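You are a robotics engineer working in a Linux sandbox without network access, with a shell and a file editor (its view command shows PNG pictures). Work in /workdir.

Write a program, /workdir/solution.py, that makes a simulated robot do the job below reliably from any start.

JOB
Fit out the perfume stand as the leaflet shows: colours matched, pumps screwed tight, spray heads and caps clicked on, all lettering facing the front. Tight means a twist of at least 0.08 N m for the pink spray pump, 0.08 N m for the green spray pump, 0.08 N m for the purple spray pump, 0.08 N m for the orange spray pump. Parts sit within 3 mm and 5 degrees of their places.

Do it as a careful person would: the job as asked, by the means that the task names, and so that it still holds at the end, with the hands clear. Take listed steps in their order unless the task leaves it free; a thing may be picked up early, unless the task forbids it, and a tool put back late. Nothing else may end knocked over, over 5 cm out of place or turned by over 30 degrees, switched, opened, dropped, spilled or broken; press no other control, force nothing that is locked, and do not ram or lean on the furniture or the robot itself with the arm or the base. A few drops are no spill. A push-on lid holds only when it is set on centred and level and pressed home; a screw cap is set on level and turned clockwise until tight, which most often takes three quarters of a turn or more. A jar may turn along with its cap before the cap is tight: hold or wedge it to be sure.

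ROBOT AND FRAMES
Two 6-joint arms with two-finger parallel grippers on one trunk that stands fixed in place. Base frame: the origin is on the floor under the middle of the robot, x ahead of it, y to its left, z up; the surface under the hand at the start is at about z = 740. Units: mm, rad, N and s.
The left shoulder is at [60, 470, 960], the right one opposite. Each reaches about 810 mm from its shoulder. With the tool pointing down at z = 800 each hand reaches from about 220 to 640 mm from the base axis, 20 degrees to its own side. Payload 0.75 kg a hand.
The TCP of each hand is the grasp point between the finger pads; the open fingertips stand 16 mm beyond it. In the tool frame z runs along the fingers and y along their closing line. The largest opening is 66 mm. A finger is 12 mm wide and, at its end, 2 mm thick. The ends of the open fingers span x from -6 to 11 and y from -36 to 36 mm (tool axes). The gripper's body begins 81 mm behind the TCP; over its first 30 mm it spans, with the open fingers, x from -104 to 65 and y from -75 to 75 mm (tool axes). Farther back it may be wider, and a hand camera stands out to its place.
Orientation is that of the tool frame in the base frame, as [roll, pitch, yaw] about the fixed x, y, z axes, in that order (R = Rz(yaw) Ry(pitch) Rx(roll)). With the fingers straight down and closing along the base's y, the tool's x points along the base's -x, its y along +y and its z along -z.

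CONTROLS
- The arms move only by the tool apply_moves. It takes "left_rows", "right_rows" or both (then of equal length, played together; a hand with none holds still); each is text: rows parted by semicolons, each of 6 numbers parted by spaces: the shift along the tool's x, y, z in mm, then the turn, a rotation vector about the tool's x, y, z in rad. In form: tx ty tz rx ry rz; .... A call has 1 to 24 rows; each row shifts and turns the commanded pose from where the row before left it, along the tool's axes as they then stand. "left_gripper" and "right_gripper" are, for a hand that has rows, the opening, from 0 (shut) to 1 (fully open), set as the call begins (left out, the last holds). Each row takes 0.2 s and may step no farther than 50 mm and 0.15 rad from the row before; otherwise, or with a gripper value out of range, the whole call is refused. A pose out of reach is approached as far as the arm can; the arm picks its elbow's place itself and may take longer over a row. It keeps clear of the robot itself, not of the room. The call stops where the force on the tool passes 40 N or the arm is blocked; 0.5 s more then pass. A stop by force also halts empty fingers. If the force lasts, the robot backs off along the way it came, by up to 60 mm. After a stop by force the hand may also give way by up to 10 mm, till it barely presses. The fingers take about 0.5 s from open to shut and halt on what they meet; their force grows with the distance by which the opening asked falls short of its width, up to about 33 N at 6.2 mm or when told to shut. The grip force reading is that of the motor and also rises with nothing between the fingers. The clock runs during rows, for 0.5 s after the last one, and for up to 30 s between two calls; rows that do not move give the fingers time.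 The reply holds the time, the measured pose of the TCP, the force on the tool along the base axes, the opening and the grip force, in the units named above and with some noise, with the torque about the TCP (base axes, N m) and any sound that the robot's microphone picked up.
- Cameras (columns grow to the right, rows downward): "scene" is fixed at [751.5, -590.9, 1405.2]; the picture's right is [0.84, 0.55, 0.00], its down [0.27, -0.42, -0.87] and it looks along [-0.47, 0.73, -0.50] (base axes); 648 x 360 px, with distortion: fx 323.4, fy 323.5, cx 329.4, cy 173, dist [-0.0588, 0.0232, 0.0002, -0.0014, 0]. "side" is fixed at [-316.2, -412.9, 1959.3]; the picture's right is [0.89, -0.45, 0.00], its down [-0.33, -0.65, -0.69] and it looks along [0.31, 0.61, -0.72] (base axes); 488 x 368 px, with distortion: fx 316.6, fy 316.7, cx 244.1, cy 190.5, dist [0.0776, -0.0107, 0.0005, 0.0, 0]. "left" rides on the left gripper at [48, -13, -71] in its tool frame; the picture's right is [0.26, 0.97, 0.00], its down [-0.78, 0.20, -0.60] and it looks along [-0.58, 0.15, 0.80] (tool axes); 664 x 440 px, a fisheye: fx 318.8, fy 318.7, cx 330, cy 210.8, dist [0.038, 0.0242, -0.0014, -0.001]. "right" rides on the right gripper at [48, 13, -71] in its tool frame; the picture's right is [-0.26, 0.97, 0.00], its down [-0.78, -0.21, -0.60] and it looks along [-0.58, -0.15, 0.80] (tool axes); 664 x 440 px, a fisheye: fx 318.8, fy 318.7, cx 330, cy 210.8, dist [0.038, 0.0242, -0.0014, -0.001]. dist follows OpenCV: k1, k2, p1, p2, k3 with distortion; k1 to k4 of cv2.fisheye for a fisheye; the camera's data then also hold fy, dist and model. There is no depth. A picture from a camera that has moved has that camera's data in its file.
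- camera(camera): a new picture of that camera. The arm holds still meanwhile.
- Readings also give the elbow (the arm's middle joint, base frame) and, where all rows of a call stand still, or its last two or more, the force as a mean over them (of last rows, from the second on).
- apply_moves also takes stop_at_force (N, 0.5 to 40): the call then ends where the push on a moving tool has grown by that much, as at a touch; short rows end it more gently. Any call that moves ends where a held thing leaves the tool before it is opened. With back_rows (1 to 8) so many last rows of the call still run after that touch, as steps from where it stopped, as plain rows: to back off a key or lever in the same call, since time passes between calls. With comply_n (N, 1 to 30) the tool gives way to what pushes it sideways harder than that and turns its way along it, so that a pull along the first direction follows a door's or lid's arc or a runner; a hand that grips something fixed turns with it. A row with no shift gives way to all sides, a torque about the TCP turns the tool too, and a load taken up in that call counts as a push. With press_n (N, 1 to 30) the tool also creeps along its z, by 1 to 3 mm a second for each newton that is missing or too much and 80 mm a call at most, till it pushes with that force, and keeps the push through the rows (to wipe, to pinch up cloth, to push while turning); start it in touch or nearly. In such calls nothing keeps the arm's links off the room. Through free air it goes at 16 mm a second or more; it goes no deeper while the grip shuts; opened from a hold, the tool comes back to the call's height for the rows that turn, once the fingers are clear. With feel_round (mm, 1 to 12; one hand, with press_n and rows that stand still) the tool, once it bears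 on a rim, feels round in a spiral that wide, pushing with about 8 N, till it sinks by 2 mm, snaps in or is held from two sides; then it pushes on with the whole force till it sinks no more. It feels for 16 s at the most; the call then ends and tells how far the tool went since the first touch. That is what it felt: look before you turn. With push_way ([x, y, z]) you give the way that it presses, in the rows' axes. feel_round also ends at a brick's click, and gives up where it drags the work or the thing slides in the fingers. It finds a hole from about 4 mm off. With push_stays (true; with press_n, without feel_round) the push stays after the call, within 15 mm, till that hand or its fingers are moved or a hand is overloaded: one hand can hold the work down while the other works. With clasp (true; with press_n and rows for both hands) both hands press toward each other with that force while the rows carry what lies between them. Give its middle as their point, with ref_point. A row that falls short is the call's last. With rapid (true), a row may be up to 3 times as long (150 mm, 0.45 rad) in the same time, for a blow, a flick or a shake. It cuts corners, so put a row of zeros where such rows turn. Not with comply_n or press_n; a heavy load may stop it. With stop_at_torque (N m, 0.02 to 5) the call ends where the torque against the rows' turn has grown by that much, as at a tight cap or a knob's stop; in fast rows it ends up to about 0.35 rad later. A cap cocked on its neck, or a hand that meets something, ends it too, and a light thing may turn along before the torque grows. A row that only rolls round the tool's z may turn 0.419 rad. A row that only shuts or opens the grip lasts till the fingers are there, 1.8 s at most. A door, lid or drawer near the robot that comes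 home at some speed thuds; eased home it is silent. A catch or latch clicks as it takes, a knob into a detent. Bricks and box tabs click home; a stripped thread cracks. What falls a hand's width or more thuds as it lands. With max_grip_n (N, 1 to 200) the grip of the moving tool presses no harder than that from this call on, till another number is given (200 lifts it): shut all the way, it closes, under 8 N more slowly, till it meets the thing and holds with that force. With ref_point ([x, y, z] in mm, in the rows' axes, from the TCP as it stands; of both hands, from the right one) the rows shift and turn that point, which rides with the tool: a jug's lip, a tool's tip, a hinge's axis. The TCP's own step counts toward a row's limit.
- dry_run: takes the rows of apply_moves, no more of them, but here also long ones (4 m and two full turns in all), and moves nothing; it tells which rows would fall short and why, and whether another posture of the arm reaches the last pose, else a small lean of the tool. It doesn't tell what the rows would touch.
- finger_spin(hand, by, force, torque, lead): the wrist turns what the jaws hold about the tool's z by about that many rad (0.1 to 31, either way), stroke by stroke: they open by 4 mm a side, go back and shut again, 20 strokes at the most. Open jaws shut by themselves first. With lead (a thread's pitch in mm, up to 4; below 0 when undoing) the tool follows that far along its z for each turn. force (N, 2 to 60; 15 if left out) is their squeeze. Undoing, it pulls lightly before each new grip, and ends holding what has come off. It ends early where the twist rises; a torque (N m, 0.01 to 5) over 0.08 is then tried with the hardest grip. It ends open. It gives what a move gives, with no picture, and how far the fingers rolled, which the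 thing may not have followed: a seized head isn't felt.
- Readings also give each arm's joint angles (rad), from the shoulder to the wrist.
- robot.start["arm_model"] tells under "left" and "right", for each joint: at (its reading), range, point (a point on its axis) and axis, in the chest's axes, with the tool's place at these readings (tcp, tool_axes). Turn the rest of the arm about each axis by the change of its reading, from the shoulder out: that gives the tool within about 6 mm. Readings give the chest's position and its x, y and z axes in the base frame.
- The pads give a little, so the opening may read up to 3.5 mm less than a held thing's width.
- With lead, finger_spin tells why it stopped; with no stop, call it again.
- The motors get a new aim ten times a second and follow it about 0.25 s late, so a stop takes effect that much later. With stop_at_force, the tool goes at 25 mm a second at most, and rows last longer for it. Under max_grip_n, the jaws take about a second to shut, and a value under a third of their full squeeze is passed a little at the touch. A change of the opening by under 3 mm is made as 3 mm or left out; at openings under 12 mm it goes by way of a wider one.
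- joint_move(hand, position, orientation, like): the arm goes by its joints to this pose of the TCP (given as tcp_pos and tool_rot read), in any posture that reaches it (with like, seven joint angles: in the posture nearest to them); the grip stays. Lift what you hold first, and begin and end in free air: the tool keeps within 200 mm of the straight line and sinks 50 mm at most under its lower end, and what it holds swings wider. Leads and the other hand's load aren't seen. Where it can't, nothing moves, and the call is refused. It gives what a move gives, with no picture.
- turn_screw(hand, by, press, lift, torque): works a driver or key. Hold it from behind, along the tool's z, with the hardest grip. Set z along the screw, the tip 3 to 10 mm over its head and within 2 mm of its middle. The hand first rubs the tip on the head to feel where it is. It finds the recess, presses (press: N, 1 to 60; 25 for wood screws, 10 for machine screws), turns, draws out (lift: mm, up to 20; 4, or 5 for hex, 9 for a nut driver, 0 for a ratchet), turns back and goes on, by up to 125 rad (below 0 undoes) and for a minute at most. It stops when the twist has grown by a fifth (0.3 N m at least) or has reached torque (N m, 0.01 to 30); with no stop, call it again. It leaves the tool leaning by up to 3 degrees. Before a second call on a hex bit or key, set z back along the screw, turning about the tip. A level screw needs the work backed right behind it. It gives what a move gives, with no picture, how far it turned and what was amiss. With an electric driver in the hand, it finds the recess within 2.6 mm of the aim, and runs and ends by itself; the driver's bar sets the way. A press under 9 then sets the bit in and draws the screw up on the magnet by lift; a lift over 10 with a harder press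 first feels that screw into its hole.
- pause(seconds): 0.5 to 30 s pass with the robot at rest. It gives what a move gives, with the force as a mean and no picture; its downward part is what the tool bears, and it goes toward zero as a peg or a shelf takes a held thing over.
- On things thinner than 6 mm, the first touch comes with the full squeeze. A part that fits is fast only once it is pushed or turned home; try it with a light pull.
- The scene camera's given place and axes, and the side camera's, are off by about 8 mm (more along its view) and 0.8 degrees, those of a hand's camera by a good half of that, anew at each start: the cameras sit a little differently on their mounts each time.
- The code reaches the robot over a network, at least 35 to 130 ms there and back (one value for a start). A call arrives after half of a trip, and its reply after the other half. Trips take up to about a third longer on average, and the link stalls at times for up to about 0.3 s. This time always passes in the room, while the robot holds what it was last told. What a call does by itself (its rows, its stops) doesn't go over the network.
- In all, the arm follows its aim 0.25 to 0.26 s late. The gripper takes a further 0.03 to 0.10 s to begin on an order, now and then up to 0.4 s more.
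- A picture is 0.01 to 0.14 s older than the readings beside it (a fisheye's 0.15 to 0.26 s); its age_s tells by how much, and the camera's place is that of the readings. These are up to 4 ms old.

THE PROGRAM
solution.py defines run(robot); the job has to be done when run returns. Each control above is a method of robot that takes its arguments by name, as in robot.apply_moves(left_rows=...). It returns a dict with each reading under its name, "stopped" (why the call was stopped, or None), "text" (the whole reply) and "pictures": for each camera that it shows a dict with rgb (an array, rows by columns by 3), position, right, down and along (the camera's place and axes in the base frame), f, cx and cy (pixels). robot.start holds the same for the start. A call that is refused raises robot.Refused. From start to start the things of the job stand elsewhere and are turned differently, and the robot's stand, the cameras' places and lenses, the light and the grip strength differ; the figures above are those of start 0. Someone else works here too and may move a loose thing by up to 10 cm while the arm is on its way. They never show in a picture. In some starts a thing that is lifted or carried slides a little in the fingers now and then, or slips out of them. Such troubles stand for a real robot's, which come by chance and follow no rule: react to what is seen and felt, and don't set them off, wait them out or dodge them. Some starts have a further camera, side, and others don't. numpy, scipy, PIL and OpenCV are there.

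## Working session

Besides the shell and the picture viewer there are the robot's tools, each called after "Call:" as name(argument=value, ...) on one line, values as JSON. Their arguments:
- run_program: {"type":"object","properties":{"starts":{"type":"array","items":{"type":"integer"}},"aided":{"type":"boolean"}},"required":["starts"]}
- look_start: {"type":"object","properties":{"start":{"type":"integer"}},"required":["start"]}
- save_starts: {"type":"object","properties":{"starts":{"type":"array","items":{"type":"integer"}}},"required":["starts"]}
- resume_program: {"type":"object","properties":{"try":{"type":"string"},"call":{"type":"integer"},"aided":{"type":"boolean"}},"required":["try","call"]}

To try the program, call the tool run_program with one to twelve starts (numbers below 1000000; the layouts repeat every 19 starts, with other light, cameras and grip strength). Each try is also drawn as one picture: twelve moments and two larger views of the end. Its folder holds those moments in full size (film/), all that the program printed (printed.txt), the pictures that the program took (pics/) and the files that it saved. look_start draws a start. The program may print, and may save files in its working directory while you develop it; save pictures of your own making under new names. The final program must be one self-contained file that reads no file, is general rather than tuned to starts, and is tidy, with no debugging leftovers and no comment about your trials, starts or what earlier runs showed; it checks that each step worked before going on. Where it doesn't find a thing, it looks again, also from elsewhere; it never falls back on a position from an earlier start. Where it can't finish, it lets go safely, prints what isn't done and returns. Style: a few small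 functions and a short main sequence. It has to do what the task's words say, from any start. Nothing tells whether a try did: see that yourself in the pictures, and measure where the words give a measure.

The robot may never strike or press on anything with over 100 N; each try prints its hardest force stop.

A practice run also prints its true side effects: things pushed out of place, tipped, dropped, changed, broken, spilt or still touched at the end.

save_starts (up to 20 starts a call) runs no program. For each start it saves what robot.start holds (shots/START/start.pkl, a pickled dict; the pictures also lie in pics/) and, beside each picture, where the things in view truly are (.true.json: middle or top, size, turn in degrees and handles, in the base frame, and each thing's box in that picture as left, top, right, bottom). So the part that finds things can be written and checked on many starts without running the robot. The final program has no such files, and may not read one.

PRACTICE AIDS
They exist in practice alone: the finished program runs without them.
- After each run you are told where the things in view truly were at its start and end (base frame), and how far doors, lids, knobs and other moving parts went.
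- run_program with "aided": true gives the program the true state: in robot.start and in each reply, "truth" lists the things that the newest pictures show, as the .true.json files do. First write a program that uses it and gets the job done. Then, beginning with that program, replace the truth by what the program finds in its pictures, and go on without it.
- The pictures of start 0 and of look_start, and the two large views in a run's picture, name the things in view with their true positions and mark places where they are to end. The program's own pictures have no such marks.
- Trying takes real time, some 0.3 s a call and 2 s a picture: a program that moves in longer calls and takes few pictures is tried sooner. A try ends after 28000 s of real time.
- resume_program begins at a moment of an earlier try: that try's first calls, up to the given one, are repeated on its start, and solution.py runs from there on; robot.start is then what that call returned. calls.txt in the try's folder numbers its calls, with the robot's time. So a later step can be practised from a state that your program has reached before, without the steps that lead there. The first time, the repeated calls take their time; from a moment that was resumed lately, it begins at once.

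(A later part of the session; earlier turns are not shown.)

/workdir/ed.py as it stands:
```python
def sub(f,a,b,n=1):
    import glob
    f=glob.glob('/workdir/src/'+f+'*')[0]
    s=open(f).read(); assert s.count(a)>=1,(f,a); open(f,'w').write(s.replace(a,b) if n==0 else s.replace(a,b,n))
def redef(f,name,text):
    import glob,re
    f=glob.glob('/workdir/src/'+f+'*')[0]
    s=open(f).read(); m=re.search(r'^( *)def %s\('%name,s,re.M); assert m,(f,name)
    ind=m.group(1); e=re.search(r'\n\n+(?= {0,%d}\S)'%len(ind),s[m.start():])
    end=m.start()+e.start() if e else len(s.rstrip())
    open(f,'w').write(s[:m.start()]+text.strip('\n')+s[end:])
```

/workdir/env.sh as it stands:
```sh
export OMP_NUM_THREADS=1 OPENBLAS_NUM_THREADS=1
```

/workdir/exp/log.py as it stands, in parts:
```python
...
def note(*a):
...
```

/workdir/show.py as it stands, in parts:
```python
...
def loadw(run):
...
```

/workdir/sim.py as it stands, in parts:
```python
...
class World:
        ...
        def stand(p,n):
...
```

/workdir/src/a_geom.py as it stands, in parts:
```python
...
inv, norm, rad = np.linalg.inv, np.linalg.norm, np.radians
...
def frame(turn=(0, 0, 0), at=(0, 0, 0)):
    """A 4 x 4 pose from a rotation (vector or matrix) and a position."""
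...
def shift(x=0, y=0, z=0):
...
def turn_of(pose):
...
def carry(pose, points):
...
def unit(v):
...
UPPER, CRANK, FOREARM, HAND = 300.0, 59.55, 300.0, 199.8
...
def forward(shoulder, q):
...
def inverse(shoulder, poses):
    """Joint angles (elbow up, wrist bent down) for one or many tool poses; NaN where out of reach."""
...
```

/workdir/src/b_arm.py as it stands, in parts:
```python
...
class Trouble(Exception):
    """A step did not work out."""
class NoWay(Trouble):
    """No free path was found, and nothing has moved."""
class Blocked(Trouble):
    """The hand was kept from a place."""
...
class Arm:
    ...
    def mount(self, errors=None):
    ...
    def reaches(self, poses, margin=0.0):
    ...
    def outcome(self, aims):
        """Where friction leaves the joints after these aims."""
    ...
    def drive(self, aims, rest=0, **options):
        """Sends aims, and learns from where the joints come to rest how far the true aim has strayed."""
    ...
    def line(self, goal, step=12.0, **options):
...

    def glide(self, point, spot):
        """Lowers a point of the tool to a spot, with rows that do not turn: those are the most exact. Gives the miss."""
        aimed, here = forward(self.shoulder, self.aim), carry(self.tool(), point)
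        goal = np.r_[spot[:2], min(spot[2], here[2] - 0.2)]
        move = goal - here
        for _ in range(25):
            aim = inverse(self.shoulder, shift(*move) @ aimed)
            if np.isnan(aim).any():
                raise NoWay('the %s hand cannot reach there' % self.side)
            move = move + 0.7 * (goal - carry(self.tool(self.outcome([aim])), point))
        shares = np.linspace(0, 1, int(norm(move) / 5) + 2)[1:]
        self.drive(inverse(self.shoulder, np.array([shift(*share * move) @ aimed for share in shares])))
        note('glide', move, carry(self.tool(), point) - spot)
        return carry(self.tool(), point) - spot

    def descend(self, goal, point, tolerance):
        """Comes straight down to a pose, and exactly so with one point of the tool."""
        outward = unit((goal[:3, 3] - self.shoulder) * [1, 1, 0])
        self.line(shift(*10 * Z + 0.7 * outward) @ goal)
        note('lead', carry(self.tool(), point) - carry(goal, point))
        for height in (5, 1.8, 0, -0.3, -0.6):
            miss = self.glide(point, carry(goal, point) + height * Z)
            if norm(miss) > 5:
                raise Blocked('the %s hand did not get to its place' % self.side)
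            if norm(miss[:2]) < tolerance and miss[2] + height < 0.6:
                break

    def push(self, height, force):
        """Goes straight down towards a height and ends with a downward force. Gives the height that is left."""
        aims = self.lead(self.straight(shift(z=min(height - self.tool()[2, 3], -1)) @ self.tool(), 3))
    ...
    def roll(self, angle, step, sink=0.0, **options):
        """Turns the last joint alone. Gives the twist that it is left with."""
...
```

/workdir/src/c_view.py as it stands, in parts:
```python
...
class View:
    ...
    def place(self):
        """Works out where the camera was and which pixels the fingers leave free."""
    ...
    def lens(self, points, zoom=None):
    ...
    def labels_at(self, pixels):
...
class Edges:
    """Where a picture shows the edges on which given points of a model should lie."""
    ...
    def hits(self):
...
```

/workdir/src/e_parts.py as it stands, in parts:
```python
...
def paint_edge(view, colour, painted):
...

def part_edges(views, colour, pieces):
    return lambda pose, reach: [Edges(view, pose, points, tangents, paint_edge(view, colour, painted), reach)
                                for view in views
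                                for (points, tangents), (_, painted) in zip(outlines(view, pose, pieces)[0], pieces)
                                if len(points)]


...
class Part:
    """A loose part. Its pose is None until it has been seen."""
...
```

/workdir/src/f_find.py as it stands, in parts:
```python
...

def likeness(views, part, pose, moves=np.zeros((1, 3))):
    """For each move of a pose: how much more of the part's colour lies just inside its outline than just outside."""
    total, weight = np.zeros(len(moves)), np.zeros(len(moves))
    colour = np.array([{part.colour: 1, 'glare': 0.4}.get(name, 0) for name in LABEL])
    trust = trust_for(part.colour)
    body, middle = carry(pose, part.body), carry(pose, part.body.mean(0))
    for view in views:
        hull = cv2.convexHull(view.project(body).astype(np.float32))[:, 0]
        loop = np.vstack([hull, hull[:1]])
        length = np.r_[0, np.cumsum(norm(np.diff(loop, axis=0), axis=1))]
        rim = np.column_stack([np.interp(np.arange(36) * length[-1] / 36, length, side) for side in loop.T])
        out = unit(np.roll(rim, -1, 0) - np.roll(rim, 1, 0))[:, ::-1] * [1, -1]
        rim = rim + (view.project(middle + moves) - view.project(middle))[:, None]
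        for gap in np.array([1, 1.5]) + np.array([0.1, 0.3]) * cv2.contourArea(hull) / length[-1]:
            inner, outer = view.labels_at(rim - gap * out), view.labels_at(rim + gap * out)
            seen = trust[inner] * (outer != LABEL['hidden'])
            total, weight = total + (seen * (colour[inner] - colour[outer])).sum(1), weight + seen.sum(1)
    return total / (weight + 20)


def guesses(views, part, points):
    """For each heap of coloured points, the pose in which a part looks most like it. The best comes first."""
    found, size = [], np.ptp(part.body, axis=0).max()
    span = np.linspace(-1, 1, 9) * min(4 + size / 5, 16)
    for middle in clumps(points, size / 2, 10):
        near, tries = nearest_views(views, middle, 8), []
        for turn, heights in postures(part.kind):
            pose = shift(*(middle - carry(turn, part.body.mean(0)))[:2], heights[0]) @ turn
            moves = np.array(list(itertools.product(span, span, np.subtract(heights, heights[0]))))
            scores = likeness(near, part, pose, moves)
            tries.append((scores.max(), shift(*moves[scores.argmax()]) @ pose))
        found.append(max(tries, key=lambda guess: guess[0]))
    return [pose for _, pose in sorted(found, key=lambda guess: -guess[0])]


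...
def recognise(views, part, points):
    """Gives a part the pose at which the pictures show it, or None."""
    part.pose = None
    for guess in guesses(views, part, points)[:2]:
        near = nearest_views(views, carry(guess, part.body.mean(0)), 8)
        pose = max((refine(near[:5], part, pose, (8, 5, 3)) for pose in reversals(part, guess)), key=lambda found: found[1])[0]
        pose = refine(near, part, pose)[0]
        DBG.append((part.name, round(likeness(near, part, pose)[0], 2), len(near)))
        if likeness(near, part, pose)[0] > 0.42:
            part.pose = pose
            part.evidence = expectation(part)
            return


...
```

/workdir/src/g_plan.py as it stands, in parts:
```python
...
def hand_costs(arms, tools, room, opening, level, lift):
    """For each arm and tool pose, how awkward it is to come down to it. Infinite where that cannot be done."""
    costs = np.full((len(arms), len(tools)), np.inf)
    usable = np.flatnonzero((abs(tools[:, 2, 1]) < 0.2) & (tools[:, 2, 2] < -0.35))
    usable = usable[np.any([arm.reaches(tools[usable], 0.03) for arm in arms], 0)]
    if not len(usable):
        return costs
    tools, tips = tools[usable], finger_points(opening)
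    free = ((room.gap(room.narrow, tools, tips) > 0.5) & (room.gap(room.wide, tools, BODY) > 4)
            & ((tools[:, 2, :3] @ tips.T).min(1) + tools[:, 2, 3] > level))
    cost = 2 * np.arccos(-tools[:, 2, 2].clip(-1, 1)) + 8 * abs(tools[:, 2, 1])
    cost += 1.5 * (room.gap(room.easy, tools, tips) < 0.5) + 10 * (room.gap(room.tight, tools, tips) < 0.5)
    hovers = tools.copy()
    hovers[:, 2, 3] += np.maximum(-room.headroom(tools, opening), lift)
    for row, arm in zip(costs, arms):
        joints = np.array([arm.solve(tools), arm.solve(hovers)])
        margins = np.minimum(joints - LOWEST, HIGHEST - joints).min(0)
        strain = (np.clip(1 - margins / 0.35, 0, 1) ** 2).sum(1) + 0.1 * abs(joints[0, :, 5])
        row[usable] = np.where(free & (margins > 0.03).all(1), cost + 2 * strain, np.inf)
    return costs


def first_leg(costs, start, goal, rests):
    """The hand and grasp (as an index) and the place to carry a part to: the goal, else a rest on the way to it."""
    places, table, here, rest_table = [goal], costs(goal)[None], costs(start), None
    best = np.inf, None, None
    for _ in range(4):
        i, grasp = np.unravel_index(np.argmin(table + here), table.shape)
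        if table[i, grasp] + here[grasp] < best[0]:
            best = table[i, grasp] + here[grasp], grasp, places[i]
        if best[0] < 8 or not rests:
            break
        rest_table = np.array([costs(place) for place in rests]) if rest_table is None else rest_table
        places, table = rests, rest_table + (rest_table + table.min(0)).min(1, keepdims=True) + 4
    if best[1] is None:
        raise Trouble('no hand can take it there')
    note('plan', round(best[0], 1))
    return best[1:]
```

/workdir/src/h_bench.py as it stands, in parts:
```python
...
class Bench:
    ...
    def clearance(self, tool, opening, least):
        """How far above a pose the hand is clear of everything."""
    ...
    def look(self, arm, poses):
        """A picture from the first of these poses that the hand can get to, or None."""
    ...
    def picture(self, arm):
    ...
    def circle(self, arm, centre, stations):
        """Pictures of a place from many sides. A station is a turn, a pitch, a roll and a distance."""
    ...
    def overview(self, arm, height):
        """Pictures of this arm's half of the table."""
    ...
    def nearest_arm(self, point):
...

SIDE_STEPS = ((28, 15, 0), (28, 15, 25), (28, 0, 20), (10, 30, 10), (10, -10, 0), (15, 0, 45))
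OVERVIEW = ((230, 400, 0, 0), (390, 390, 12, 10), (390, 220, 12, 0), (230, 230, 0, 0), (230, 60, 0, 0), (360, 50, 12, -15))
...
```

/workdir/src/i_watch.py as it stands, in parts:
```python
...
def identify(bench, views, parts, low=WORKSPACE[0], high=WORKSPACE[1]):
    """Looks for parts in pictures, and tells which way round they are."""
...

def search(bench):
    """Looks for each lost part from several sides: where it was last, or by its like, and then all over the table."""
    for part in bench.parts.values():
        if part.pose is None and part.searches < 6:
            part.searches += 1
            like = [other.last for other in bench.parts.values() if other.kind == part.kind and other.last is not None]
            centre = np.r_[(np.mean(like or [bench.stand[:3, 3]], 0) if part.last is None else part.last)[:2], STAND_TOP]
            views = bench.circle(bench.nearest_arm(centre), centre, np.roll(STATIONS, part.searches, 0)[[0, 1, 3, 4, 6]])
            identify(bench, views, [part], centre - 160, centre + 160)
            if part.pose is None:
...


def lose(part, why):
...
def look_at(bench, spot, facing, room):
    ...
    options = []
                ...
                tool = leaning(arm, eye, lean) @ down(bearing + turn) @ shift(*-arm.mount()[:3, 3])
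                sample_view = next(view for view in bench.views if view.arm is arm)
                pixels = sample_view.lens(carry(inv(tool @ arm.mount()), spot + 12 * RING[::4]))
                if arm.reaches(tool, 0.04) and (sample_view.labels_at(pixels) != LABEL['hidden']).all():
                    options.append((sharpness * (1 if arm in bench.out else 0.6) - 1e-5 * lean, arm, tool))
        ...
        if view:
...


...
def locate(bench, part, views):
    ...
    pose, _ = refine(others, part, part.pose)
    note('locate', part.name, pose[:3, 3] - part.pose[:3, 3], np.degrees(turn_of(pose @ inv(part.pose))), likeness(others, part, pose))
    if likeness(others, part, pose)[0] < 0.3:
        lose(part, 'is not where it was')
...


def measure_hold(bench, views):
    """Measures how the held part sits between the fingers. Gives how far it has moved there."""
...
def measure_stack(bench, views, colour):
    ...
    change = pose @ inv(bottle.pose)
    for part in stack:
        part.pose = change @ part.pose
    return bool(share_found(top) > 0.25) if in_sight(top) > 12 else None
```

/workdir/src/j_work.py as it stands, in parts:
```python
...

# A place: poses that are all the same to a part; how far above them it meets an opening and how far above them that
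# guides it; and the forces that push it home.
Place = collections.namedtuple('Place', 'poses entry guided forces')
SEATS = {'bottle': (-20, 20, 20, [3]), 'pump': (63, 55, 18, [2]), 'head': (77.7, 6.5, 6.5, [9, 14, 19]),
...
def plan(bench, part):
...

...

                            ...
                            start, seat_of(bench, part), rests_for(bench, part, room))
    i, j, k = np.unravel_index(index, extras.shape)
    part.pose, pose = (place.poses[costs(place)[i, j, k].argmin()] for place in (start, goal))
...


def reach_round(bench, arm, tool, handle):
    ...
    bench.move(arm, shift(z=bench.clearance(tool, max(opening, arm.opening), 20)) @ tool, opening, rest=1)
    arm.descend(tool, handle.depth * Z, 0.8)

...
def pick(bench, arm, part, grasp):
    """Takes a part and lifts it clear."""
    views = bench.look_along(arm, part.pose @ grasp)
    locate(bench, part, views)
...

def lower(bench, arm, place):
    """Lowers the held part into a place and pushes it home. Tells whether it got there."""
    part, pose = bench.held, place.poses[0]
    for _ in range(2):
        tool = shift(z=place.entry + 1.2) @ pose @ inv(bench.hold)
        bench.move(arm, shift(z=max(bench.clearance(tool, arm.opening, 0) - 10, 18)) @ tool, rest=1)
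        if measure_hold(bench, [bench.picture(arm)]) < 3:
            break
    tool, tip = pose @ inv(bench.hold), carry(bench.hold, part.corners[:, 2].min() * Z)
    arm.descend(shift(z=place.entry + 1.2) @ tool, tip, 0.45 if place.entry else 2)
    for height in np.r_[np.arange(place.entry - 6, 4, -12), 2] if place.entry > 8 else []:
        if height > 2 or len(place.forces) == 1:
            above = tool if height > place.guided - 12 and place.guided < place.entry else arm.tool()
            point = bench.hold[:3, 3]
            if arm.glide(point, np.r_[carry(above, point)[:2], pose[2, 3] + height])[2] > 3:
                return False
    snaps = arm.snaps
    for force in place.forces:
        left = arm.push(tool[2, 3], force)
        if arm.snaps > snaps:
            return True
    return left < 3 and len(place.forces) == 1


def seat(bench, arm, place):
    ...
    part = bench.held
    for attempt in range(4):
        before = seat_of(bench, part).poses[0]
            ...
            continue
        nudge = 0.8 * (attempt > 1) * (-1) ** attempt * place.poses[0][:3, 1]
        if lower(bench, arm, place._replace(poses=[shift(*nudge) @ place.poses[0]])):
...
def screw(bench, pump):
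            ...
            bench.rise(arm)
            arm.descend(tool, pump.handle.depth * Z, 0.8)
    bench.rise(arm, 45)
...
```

View /workdir/v/show.png

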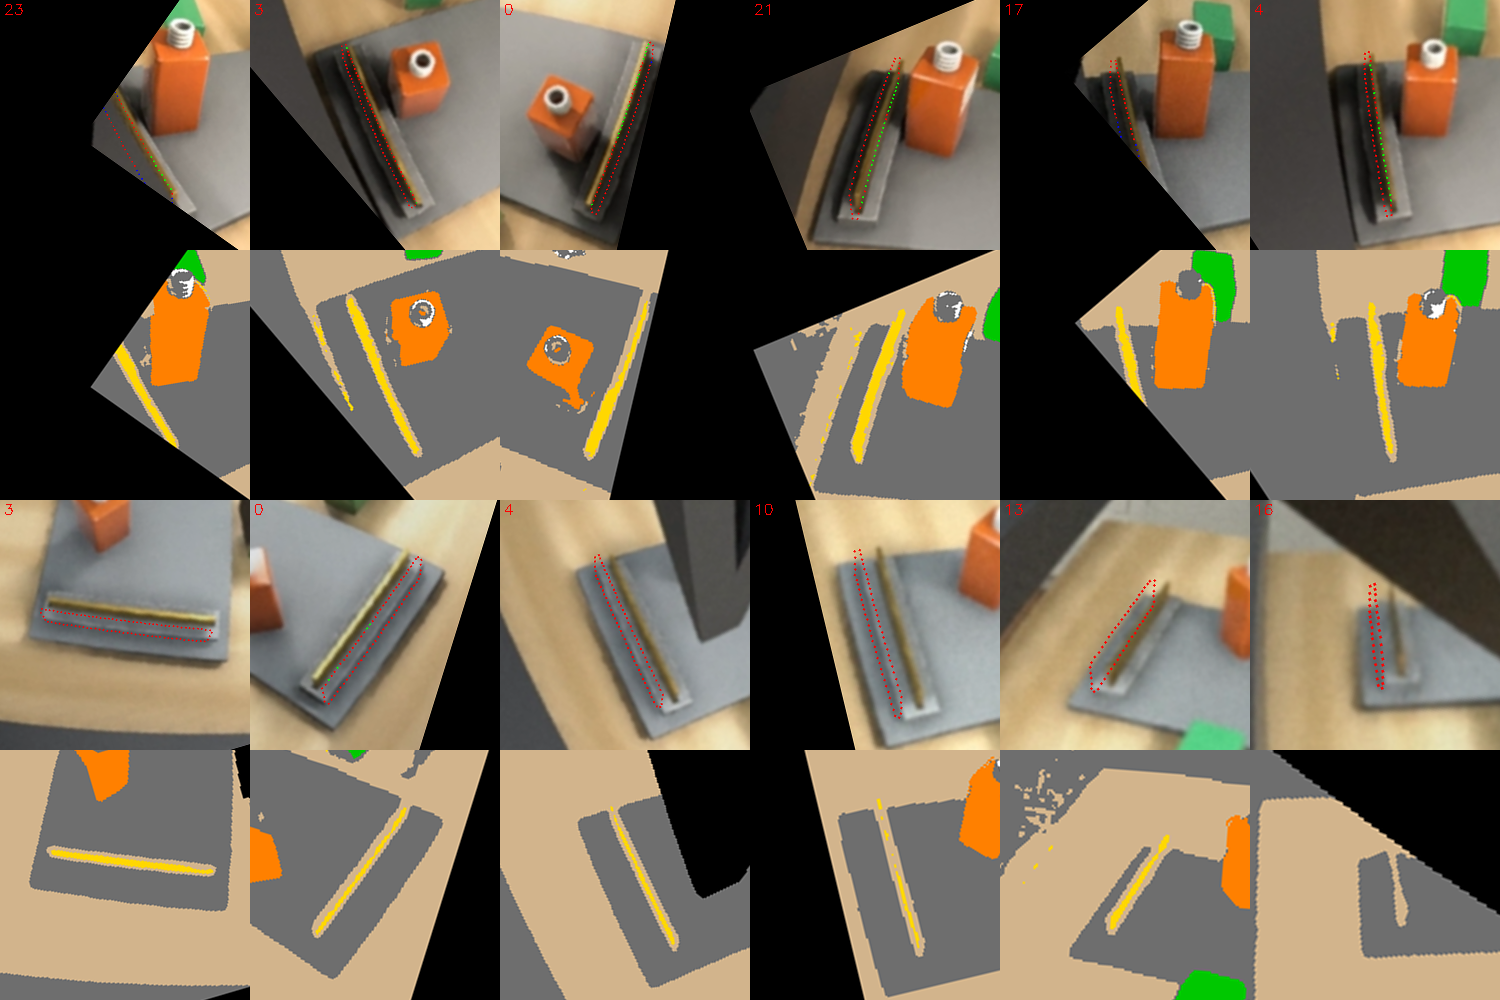

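```bash
cd /workdir && . ./env.sh && cp -r src v/src_ctx7a
python - <<'E'
from ed import *
redef('b_','glide','''
    def glide(self, point, spot):
        """Lowers a point of the tool to a spot, with rows that do not turn: those are the most exact. Gives the miss."""
        aimed, here = forward(self.shoulder, self.aim), carry(self.tool(), point)
        way, move, aims = np.r_[spot[:2], min(spot[2], here[2] - 0.2)] - here, np.zeros(3), []
        for share in np.linspace(0, 1, int(norm(way) / 4) + 2)[1:]:
            for _ in range(20):
                aim = inverse(self.shoulder, shift(*move) @ aimed)
                if np.isnan(aim).any():
                    raise NoWay('the %s hand cannot reach there' % self.side)
                move = move + 0.7 * (here + share * way - carry(self.tool(self.outcome(aims + [aim])), point))
            aims.append(aim)
        self.drive(aims)
        note('glide', move, carry(self.tool(), point) - spot)
        return carry(self.tool(), point) - spot
''')
redef('b_','descend','''
    def descend(self, goal, point, tolerance):
        """Comes down to a pose, and exactly so with one point of the tool. A slight slant keeps the elbow turning one way."""
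        wrist = carry(goal, -HAND * Z) - self.shoulder
        slant = Z + 0.12 * np.sign(wrist[2]) * unit(wrist * [1, 1, 0])
        self.line(shift(*17 * slant) @ goal)
        note('lead', carry(self.tool(), point) - carry(goal, point))
        for height in (8, 0, -0.5):
            miss = self.glide(point, carry(goal, point) + height * slant)
            if norm(miss) > 5.5:
                raise Blocked('the %s hand did not get to its place' % self.side)
            if not height and norm(miss[:2]) < tolerance and miss[2] < 1.5:
                break
''')
sub('g_',"strain = (np.clip(1 - margins / 0.35, 0, 1) ** 2).sum(1) + 0.1 * abs(joints[0, :, 5])",
"strain = (np.clip(1 - margins / 0.35, 0, 1) ** 2).sum(1) + 0.1 * abs(joints[0, :, 5])\n        strain += 2 * np.clip(1.3 - joints[0, :, 2], 0, 1) ** 2")
sub('g_','''    if best[1] is None:
        raise Trouble('no hand can take it there')
    note('plan', round(best[0], 1))''','''    note('plan', round(best[0], 1))''')
sub('j_','''    i, j, k = np.unravel_index(index, extras.shape)''','''    if goal is None:
        lose(part, 'cannot be carried to its place')
    i, j, k = np.unravel_index(index, extras.shape)''')
# places
sub('j_','''# A place: poses that are all the same to a part; how far above them it meets an opening and how far above them that
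# guides it; and the forces that push it home.
Place = collections.namedtuple('Place', 'poses entry guided forces')''','''# A place: poses that are all the same to a part; how far above them it meets an opening and how far above them that
# guides it; and the forces that push it home. More than one force means that it has to click.
Place = collections.namedtuple('Place', 'poses entry guided forces')''')
redef('j_','lower','''
def lower(bench, arm, place):
    """Lowers the held part into a place and pushes it home. Tells whether it got there."""
    part, pose, clicks = bench.held, place.poses[0], len(place.forces) > 1
    for _ in range(2):
        tool = shift(z=place.entry + 2) @ pose @ inv(bench.hold)
        bench.move(arm, shift(z=max(bench.clearance(tool, arm.opening, 0) - 10, 25)) @ tool, rest=1)
        if measure_hold(bench, [bench.picture(arm)]) < 3:
            break
    tool, tip, last = pose @ inv(bench.hold), carry(bench.hold, part.corners[:, 2].min() * Z), 4.5 if clicks else 2
    arm.descend(shift(z=place.entry + 2) @ tool, tip, 1 if place.entry else 3)
    for height in np.r_[np.arange(place.entry - 5, last + 3, -12), last] if place.entry else []:
        point = tip if height > place.guided else bench.hold[:3, 3]
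        spot = carry(tool if height > place.guided - 6 else arm.tool(), point)
        if arm.glide(point, np.r_[spot[:2], carry(tool, point)[2] + height])[2] > (4.5 if clicks else 3):
            return False
    snaps = arm.snaps
    for force in place.forces:
        left = arm.push(tool[2, 3], force)
        if arm.snaps > snaps:
            return True
    return left < 3 and not clicks
''')
sub('j_','arm.descend(tool, handle.depth * Z, 0.8)','arm.descend(tool, handle.depth * Z, 1.3)')
sub('j_','arm.descend(tool, pump.handle.depth * Z, 0.8)','arm.descend(tool, pump.handle.depth * Z, 1.3)')
sub('j_','for attempt in range(4):','for attempt in range(6):')
sub('j_','nudge = 0.8 * (attempt > 1) * (-1) ** attempt * place.poses[0][:3, 1]','nudge = 0.7 * (attempt > 1) * frame(2.4 * attempt * Z)[:3, 0]')
# views that show the whole part
redef('h_','look_along','''
    def share_seen(self, arm, tool, points):
        """The share of some points that a hand's camera would see from a pose, with the fingers open."""
        view = next(view for view in self.views if view.arm is arm)
        return (view.labels_at(view.lens(carry(inv(tool @ arm.mount()), points))) != LABEL['hidden']).mean()

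    def look_along(self, arm, tool, points=None):
        """Two pictures of the place that a tool pose aims at, from its left and its right, with some points in sight."""
        inward, views = unit((arm.shoulder - tool[:3, 3]) * [1, 1, 0]), []
        for side in (1, -1):
            poses = [shift(*up * Z + pull * inward) @ tool @ shift(-ahead, side * aside, -back)
                     for pull in (0, 25, 60) for back in (55, 75, 100, 130) for aside, ahead, up in SIDE_STEPS]
            if points is not None:
                poses.sort(key=lambda pose: -min(round(5 * self.share_seen(arm, pose, points) - 0.3), 5))
            views.append(self.look(arm, poses))
        if not any(views):
            raise NoWay('the %s hand cannot look there' % arm.side)
        return [view for view in views if view]
''')
sub('h_','SIDE_STEPS = ((28, 15, 0), (28, 15, 25), (28, 0, 20), (10, 30, 10), (10, -10, 0), (15, 0, 45))','SIDE_STEPS = ((28, 15, 0), (28, 15, 25), (28, 0, 20), (28, -15, 0), (10, 30, 10), (10, -10, 0), (15, 0, 45))')
sub('i_','''                sample_view = next(view for view in bench.views if view.arm is arm)
                pixels = sample_view.lens(carry(inv(tool @ arm.mount()), spot + 12 * RING[::4]))
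                if arm.reaches(tool, 0.04) and (sample_view.labels_at(pixels) != LABEL['hidden']).all():''','''                if arm.reaches(tool, 0.04) and bench.share_seen(arm, tool, spot + 12 * RING[::4]) == 1:''')
sub('j_','views = bench.look_along(arm, part.pose @ grasp)','views = bench.look_along(arm, part.pose @ grasp, carry(part.pose, part.body))')
# top face of a bottle
sub('f_','def likeness(views, part, pose, moves=np.zeros((1, 3))):','def likeness(views, part, pose, body, moves=np.zeros((1, 3))):')
sub('f_','body, middle = carry(pose, part.body), carry(pose, part.body.mean(0))','body, middle = carry(pose, body), carry(pose, body.mean(0))')
sub('f_','scores = likeness(near, part, pose, moves)','scores = likeness(near, part, pose, part.body, moves)')
redef('f_','refine','''
def top_faces(part, pose):
    """A bottle's upper face. It keeps its colour in pictures in which the sides mirror the table."""
    heights = part.body @ pose[2, :3].round()
    return [part.body[heights > heights.max() - 2]] if part.kind == 'bottle' else []


def resemblance(views, part, pose):
    """Above 1 where the pictures clearly show a part at a pose."""
    least = 0.27 if part.kind == 'plate' else 0.42
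    return max(likeness(views, part, pose, body)[0] for body in [part.body] + top_faces(part, pose)) / least


def refine(views, part, pose, reaches=(10, 7, 5, 3, 2, 2)):
    """Fits a part's outline to the pictures. Gives the pose and the number of points that then lie on edges."""
    tilt, pieces = (0.002, part.top) if abs(pose[2, 2]) > 0.99 else (0.08 if part.kind == 'pump' else 0.01, part.pieces)
    models = [pieces] + [[(face, True), pieces[1]] for face in top_faces(part, pose)]
    pose, edges, _ = fit(part_edges(views, part.colour, *models), pose, [tilt, tilt, 0.12, 4, 4, 1.5], reaches,
                         shift(*carry(pose, part.body.mean(0))))
    return pose, sum(marks.hits().sum() for marks in edges)
''')
sub('f_','''round(likeness(near, part, pose)[0], 2), len(near)))
        if likeness(near, part, pose)[0] > 0.42:
            part.pose = pose''','''round(resemblance(near, part, pose), 2), len(near)))
        if resemblance(near, part, pose) > 1:
            part.pose, part.searches = pose, 0''')
sub('e_','''def part_edges(views, colour, pieces):
    return lambda pose, reach: [Edges(view, pose, points, tangents, paint_edge(view, colour, painted), reach)
                                for view in views
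''','''def part_edges(views, colour, *models):
    return lambda pose, reach: [Edges(view, pose, points, tangents, paint_edge(view, colour, painted), reach)
                                for view in views for pieces in models
''')
sub('i_','''likeness(others, part, pose))
    if likeness(others, part, pose)[0] < 0.3:''','''resemblance(others, part, pose))
    if resemblance(others, part, pose) < 0.7:''')
redef('i_','search','''
def search(bench, wanted=None):
    """Looks for each lost part from several sides: where it was last, or by its like, and then all over the table."""
    for part in bench.parts.values():
        if part.pose is None and (part is wanted or not part.searches):
            part.searches += 1
            like = [other.last for other in bench.parts.values() if other.kind == part.kind and other.last is not None]
            centre = np.r_[(np.mean(like or [bench.stand[:3, 3]], 0) if part.last is None else part.last)[:2], STAND_TOP]
            views = bench.circle(bench.nearest_arm(centre), centre, np.roll(STATIONS, part.searches, 0)[[0, 1, 3, 4, 6]])
            identify(bench, views, [part], centre - 160, centre + 160)
            if part.pose is None:
                views += [view for arm in bench.arms for view in bench.overview(arm, 1040 - 13 * (part.searches % 6))]
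                identify(bench, views, [part])
''')
sub('k_','    search(bench)\n','    search(bench, part)\n')
sub('i_','''    for part in stack:
        part.pose = change @ part.pose''','''    for part in stack if len(views) > 1 else []:
        part.pose = change @ part.pose''')
E
cat > t44.py <<'E'
from show import *
# re-run locate on all pick views of a batch
for run in sorted(glob.glob('runs/%s_*'%sys.argv[1])):
    D,arms,views=loadw(run[5:]);last=None
    for x in D['log']:
        if x[0]=='DBG': continue
        if x[3][0]=='TRANSFER': last=x[2]
        if x[3][0]=='locate':
            name=x[3][1];col,kind=name.split();vs=views[last:x[2]];p=Part(kind,col);p.pose=D['views'][last]['poses'][name][0]
            pose,n=refine(vs,p,p.pose)
            print(run[-2:],name,last,len(vs),'old',x[3][2],x[3][3],x[3][4],'new',pose[:3,3]-p.pose[:3,3],np.degrees(turn_of(pose@inv(p.pose))),'%.2f'%resemblance(vs,p,pose),'z %.1f'%pose[2,3])
E
timeout 500 python t44.py 018
```

```text
38 pink bottle 28 2 old [-0.28  0.01 -0.22] [ 0.05 -0.02 -0.35] [0.66] new [-0.29 -0.04 -0.18] [ 0.05 -0.02 -0.47] 1.60 z 740.9
38 green bottle 37 2 old [-0.45 -0.16 -0.13] [-0.02  0.03  0.19] [0.63] new [-0.45 -0.23 -0.15] [-0.07  0.02  0.35] 1.84 z 749.0
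38 purple bottle 46 2 old [-0.15 -0.49  0.04] [0.01 0.04 0.04] [0.63] new [-0.13 -0.5   0.02] [-0.01  0.03 -0.03] 1.81 z 748.8
38 orange bottle 53 2 old [-0.45  0.03 -0.25] [-0.   -0.01 -1.38] [0.67] new [-0.54  0.03 -0.23] [ 0.03  0.05 -1.45] 1.84 z 749.1
38 pink pump 59 2 old [-0.31 -0.29 -0.65] [-0.01 -0.01  0.38] [0.78] new [-0.31 -0.33 -0.59] [-0.01 -0.01 -0.06] 1.81 z 802.2
38 pink pump 71 2 old [-0.2  -0.29  0.22] [-0.02  0.    2.57] [0.78] new [-0.16 -0.27  0.13] [-0.01  0.    0.99] 1.84 z 801.3
39 pink bottle 29 2 old [-0.69 -0.68  1.05] [ 0.   -0.03 -2.34] [0.65] new [-0.74 -0.67  1.05] [-0.01 -0.02 -2.4 ] 1.83 z 742.0
39 green bottle 39 2 old [ 0.29 -0.27 -0.58] [ 0.04 -0.05 -0.86] [0.7] new [ 0.33 -0.37 -0.69] [-0.   -0.04 -0.93] 1.81 z 748.2
39 purple bottle 48 2 old [-0.03 -0.5   0.3 ] [-0.04 -0.08 -0.47] [0.64] new [-0.11 -0.59  0.34] [-0.06 -0.08 -0.43] 1.99 z 748.9
39 orange bottle 54 2 old [ 0.21  0.31 -0.69] [-0.02 -0.08  0.2 ] [0.6] new [ 0.16  0.3  -0.64] [-0.01 -0.1   0.34] 2.03 z 747.7
39 pink pump 60 2 old [ 0.74 -0.29  0.01] [ 0.   -0.02  0.45] [0.74] new [ 0.77 -0.3  -0.06] [ 0.01 -0.01 -0.25] 1.73 z 802.6
39 green pump 69 2 old [ 0.05  0.01 -0.41] [ 0.02 -0.01 -0.38] [0.87] new [ 0.06  0.   -0.48] [ 0.02 -0.01 -1.09] 2.07 z 802.2
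40 pink bottle 28 2 old [-0.32 -0.99  0.52] [ 0.06 -0.09  1.01] [0.8] new [-0.32 -1.06  0.48] [ 0.03 -0.1   0.98] 2.06 z 741.3
40 pink bottle 31 2 old [ 0.18 -1.16  1.2 ] [ 0.12  0.13 -0.04] [0.48] new [ 0.14 -1.15  1.22] [ 0.19  0.16 -0.22] 1.74 z 740.8
40 green bottle 44 2 old [ 0.36 -0.28 -5.14] [ 1.94 -1.89 -0.99] [0.58] new [ 0.24 -0.19 -5.09] [ 2.04 -1.05 -1.18] 1.54 z 755.4
40 green bottle 47 2 old [-0.05 -0.48 -0.53] [-0.09 -0.    0.43] [0.74] new [-0.08 -0.52 -0.58] [-0.12  0.02  0.42] 2.08 z 738.0
40 purple bottle 53 2 old [-0.3  -0.42  0.27] [-0.04  0.04 -1.08] [0.62] new [-0.28 -0.44  0.19] [-0.05  0.03 -0.78] 2.05 z 748.6
40 orange bottle 59 2 old [-0.28  0.03 -0.51] [-0.04 -0.07 -1.49] [0.66] new [-0.31 -0.02 -0.48] [-0.07 -0.09 -1.52] 1.87 z 748.1
41 pink bottle 29 2 old [ 0.12  0.21 -1.15] [ 0.   -0.04 -0.38] [0.62] new [ 0.11  0.22 -1.25] [-0.   -0.03 -0.24] 2.05 z 739.5
41 green bottle 38 2 old [-0.06  0.24 -1.33] [-0.05 -0.03  1.32] [0.65] new [-0.14  0.21 -1.31] [-0.06  0.02  1.57] 2.02 z 747.5
41 purple bottle 44 2 old [-0.41 -0.01  0.06] [-0.03 -0.06 -1.09] [0.66] new [-0.41 -0.02  0.08] [-0.06 -0.07 -0.98] 2.04 z 748.0
41 orange bottle 54 2 old [-1.52 -0.9  -4.93] [-2.04 -1.28  0.97] [0.7] new [-2.1  -0.63 -4.63] [-0.76  0.62  1.24] 1.80 z 752.0
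41 pink pump 56 2 old [ 0.69  0.2  -0.4 ] [-0.01 -0.01 -0.68] [0.57] new [ 0.77  0.34 -0.58] [-0.   -0.01 -0.16] 1.46 z 801.9
43 pink bottle 29 2 old [ 0.21  0.42 -1.73] [ 0.38 -0.92  0.42] [0.6] new [ 0.14  0.31 -1.64] [ 0.14 -0.91  0.52] 1.87 z 756.5
43 pink bottle 32 2 old [ 0.11 -0.06 -0.04] [-0.21  0.41  0.21] [0.67] new [ 0.24  0.07 -0.03] [-0.05  0.15  0.37] 1.60 z 756.7
43 pink bottle 35 2 old [ 0.08 -0.96  0.05] [-0.02 -0.08 -0.14] [0.56] new [ 0.04 -0.97  0.13] [-0.03 -0.12 -0.02] 1.96 z 741.6
43 green bottle 42 2 old [-0.19  1.06  0.71] [-0.05 -0.   -1.99] [0.61] new [-0.22  1.05  0.7 ] [-0.07  0.03 -2.07] 1.97 z 749.6
43 purple bottle 56 2 old [-0.99  0.09  1.27] [-0.07  0.03 -1.36] [0.59] new [-1.01  0.14  1.25] [-0.05  0.03 -1.19] 1.95 z 749.3
43 orange bottle 63 2 old [-0.21  0.58 -0.66] [-0.11  1.39 -0.25] [0.6] new [-0.28  0.39 -1.09] [ 0.1   0.35 -0.46] 1.65 z 755.9
43 orange bottle 66 2 old [ 0.34 -0.59 -0.67] [1.22 0.94 0.5 ] [0.45] new [ 0.2  -0.56 -0.97] [0.82 0.54 0.45] 1.67 z 755.6
47 pink bottle 29 2 old [ 0.22 -0.46  0.48] [-0.02 -0.08  1.49] [0.7] new [ 0.15 -0.53  0.57] [-0.06 -0.08  1.46] 1.64 z 740.1
47 green bottle 36 2 old [-0.06  0.2   0.25] [-0.02  0.01  0.31] [0.76] new [-0.05  0.08  0.2 ] [-0.09 -0.02  0.33] 1.76 z 747.4
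47 purple bottle 43 1 old [ 0.2  -0.02  0.63] [-7.33  5.39 -0.49] [0.62] new [1.28 1.36 2.32] [-1.71  0.42 -0.48] 1.71 z 758.3
47 purple bottle 46 2 old [-0.43  0.91 -0.35] [ 0.74 -0.2   1.72] [0.44] new [-0.45  0.87 -0.4 ] [ 0.51 -0.03  1.68] 2.04 z 756.0
47 purple bottle 51 2 old [0.26 1.68 2.73] [ 0.01  0.13 -0.25] [0.24] new [0.22 1.76 2.75] [0.01 0.18 0.06] 1.49 z 741.2
47 purple bottle 59 2 old [-0.13  1.29  2.77] [-0.    0.03 -0.49] [0.26] new [-0.15  1.33  2.8 ] [ 0.04  0.07 -0.51] 1.51 z 741.7
48 pink bottle 46 2 old [ 0.98  0.09 -0.63] [-0.05  0.01 -0.28] [0.71] new [ 1.01  0.05 -0.68] [-0.08 -0.03 -0.22] 1.67 z 747.0
48 green bottle 54 2 old [ 1.02  0.93 -3.13] [ 1.8   5.46 -0.02] [0.35] new [ 1.73  0.49 -3.06] [1.13 2.16 0.5 ] 1.71 z 754.2
48 green bottle 57 2 old [-0.67  2.91 -0.18] [-0.03  0.01 -0.54] [0.52] new [-0.65  2.92 -0.27] [-0.06  0.01 -0.49] 2.03 z 738.3
48 purple bottle 66 2 old [ 0.58 -0.84 -1.65] [-4.1  -0.64 -0.23] [0.51] new [ 0.78 -0.27 -2.06] [-1.87 -0.69 -0.37] 1.68 z 753.2
48 purple bottle 69 2 old [-1.97 -0.41 -0.39] [-1.42 -0.33  0.3 ] [0.29] new [-2.04 -0.07 -0.82] [-0.21 -0.72  0.08] 1.27 z 753.5
48 purple bottle 76 2 old [-0.63 -0.09  0.19] [-0.42  0.9   0.42] [0.32] new [-0.71  0.15 -0.17] [0.92 0.42 0.23] 1.37 z 753.1
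49 pink bottle 30 2 old [ 1.3   0.43 -1.76] [-0.01 -0.04 -1.99] [0.58] new [ 1.2   0.48 -1.68] [-0.05 -0.01 -1.12] 1.39 z 740.2
49 green bottle 37 2 old [ 0.38  0.87 -1.36] [ 0.03  0.   -0.44] [0.69] new [ 0.39  0.84 -1.38] [ 0.03 -0.   -0.44] 1.80 z 747.6
49 purple bottle 43 2 old [ 0.85  0.06 -2.67] [-3.3   2.6  -1.46] [0.44] new [ 1.09  0.16 -2.37] [-1.16  0.09 -1.12] 1.31 z 753.9
49 purple bottle 46 2 old [-0.45 -0.09 -0.28] [0.63 0.02 0.6 ] [0.24] new [-0.45 -0.1  -0.32] [ 0.85 -0.18  0.59] 1.11 z 754.7
49 purple bottle 65 2 old [-0.79 -0.23 -1.07] [-3.63 -0.4   0.19] [0.27] new [-0.79 -0.05 -1.11] [-3.05 -0.43  0.09] 1.17 z 754.2
49 orange bottle 73 2 old [-0.3   0.43 -0.36] [-0.03  0.01 -1.44] [0.6] new [-0.21  0.39 -0.52] [-0.07  0.03 -1.08] 1.92 z 748.2
52 pink bottle 29 2 old [-0.09 -0.86 -0.37] [-0.   -0.03 -0.33] [0.53] new [-0.12 -0.85 -0.33] [-0.   -0.04 -0.28] 1.39 z 740.4
52 green bottle 35 2 old [-1.64 -0.67  0.36] [-3.93  5.98 -0.6 ] [0.53] new [-0.55  0.08 -0.55] [-0.86  1.29  0.38] 1.09 z 755.0
52 purple bottle 47 2 old [ 0.78 -0.3  -1.04] [ 0.   -0.05  3.33] [0.57] new [ 0.52 -0.39 -0.95] [-0.   -0.04  3.35] 1.35 z 739.8
52 purple bottle 53 2 old [-1.22 -1.97 -3.09] [0.08 0.   0.6 ] [0.74] new [-1.18 -1.96 -3.19] [ 0.11 -0.03  0.49] 2.03 z 738.5
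52 orange bottle 61 2 old [-0.32  0.82  0.07] [ 0.01  0.04 -0.  ] [0.59] new [-0.31  0.74 -0.01] [ 0.01  0.07 -0.08] 2.01 z 749.0
52 orange bottle 64 2 old [-0.24 -1.43 -2.11] [ 0.06 -0.02 -0.41] [0.59] new [-0.27 -1.42 -2.09] [ 0.08 -0.02 -0.24] 1.86 z 738.7
56 pink bottle 63 2 old [-0.93 -0.78  1.53] [ 0.08  0.   -0.89] [0.62] new [-0.91 -0.89  1.68] [ 0.08  0.01 -0.88] 1.49 z 741.5
56 green bottle 86 2 old [ 0.19 -0.49  1.6 ] [ 0.32  1.76 -0.19] [0.54] new [ 0.45 -0.86  2.09] [ 0.69  0.78 -0.38] 1.78 z 757.2
```

```bash
cd /workdir && ls && wc -l src/* && cat build.sh env.sh allsim.sh exp/lim.py
```

```text
X_3_left.pkl
X_3_right.pkl
X_4_left.pkl
X_4_right.pkl
__pycache__
allsim.sh
base0.py
base1.py
build.sh
dev.py
dims.py
ed.py
env.sh
err.py
exp
fake.py
fingerfit.py
geo.py
kin.py
lay.py
mc.py
mont.py
pics
runs
sfit.pkl
sfit.py
shots
show.py
sim.py
solution.py
src
start0
t1.py
t10.py
t11.py
t12.py
t13.py
t14.py
t15.py
t16.py
t17.py
t18.py
t19.py
t2.py
t20.py
t21.py
t22.py
t23.py
t24.py
t25.py
t26.py
t27.py
t28.py
t29.py
t3.py
t30.py
t31.py
t32.py
t33.py
t34.py
t35.py
t36.py
t37.py
t38.py
t39.py
t4.py
t40.py
t41.py
t42.py
t43.py
t44.py
t5.py
t6.py
t7.py
t8.py
t9.py
top.py
truth.py
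v
   82 src/a_geom.py
  192 src/b_arm.py
  169 src/c_view.py
  108 src/d_stand.py
  141 src/e_parts.py
  236 src/f_find.py
  126 src/g_plan.py
  181 src/h_bench.py
  170 src/i_watch.py
  258 src/j_work.py
   49 src/k_main.py
 1712 total
#!/bin/sh
# build.sh final | dev [extra files]
cd /workdir
if [ "$1" = final ]; then cat src/*.py | grep -v -E '^\s*(note\(|DBG\.)' > solution.py
else shift; cat src/*.py exp/log.py "$@" > solution.py; fi
python -m py_compile solution.py && wc -l solution.py
export OMP_NUM_THREADS=1 OPENBLAS_NUM_THREADS=1
#!/bin/sh
# allsim.sh mode "list1" "list2"
cd /workdir; . ./env.sh
timeout 570 python sim.py $1 $2 > v/o1.txt 2>&1 & timeout 570 python sim.py $1 $3 > v/o2.txt 2>&1; wait
cat v/o1.txt v/o2.txt | grep -v "Not done: nothing" | sed "s/('finger hits', '\(green\|purple\) cap')//" | cut -c1-260 | uniq -c
LIMIT = 420
```

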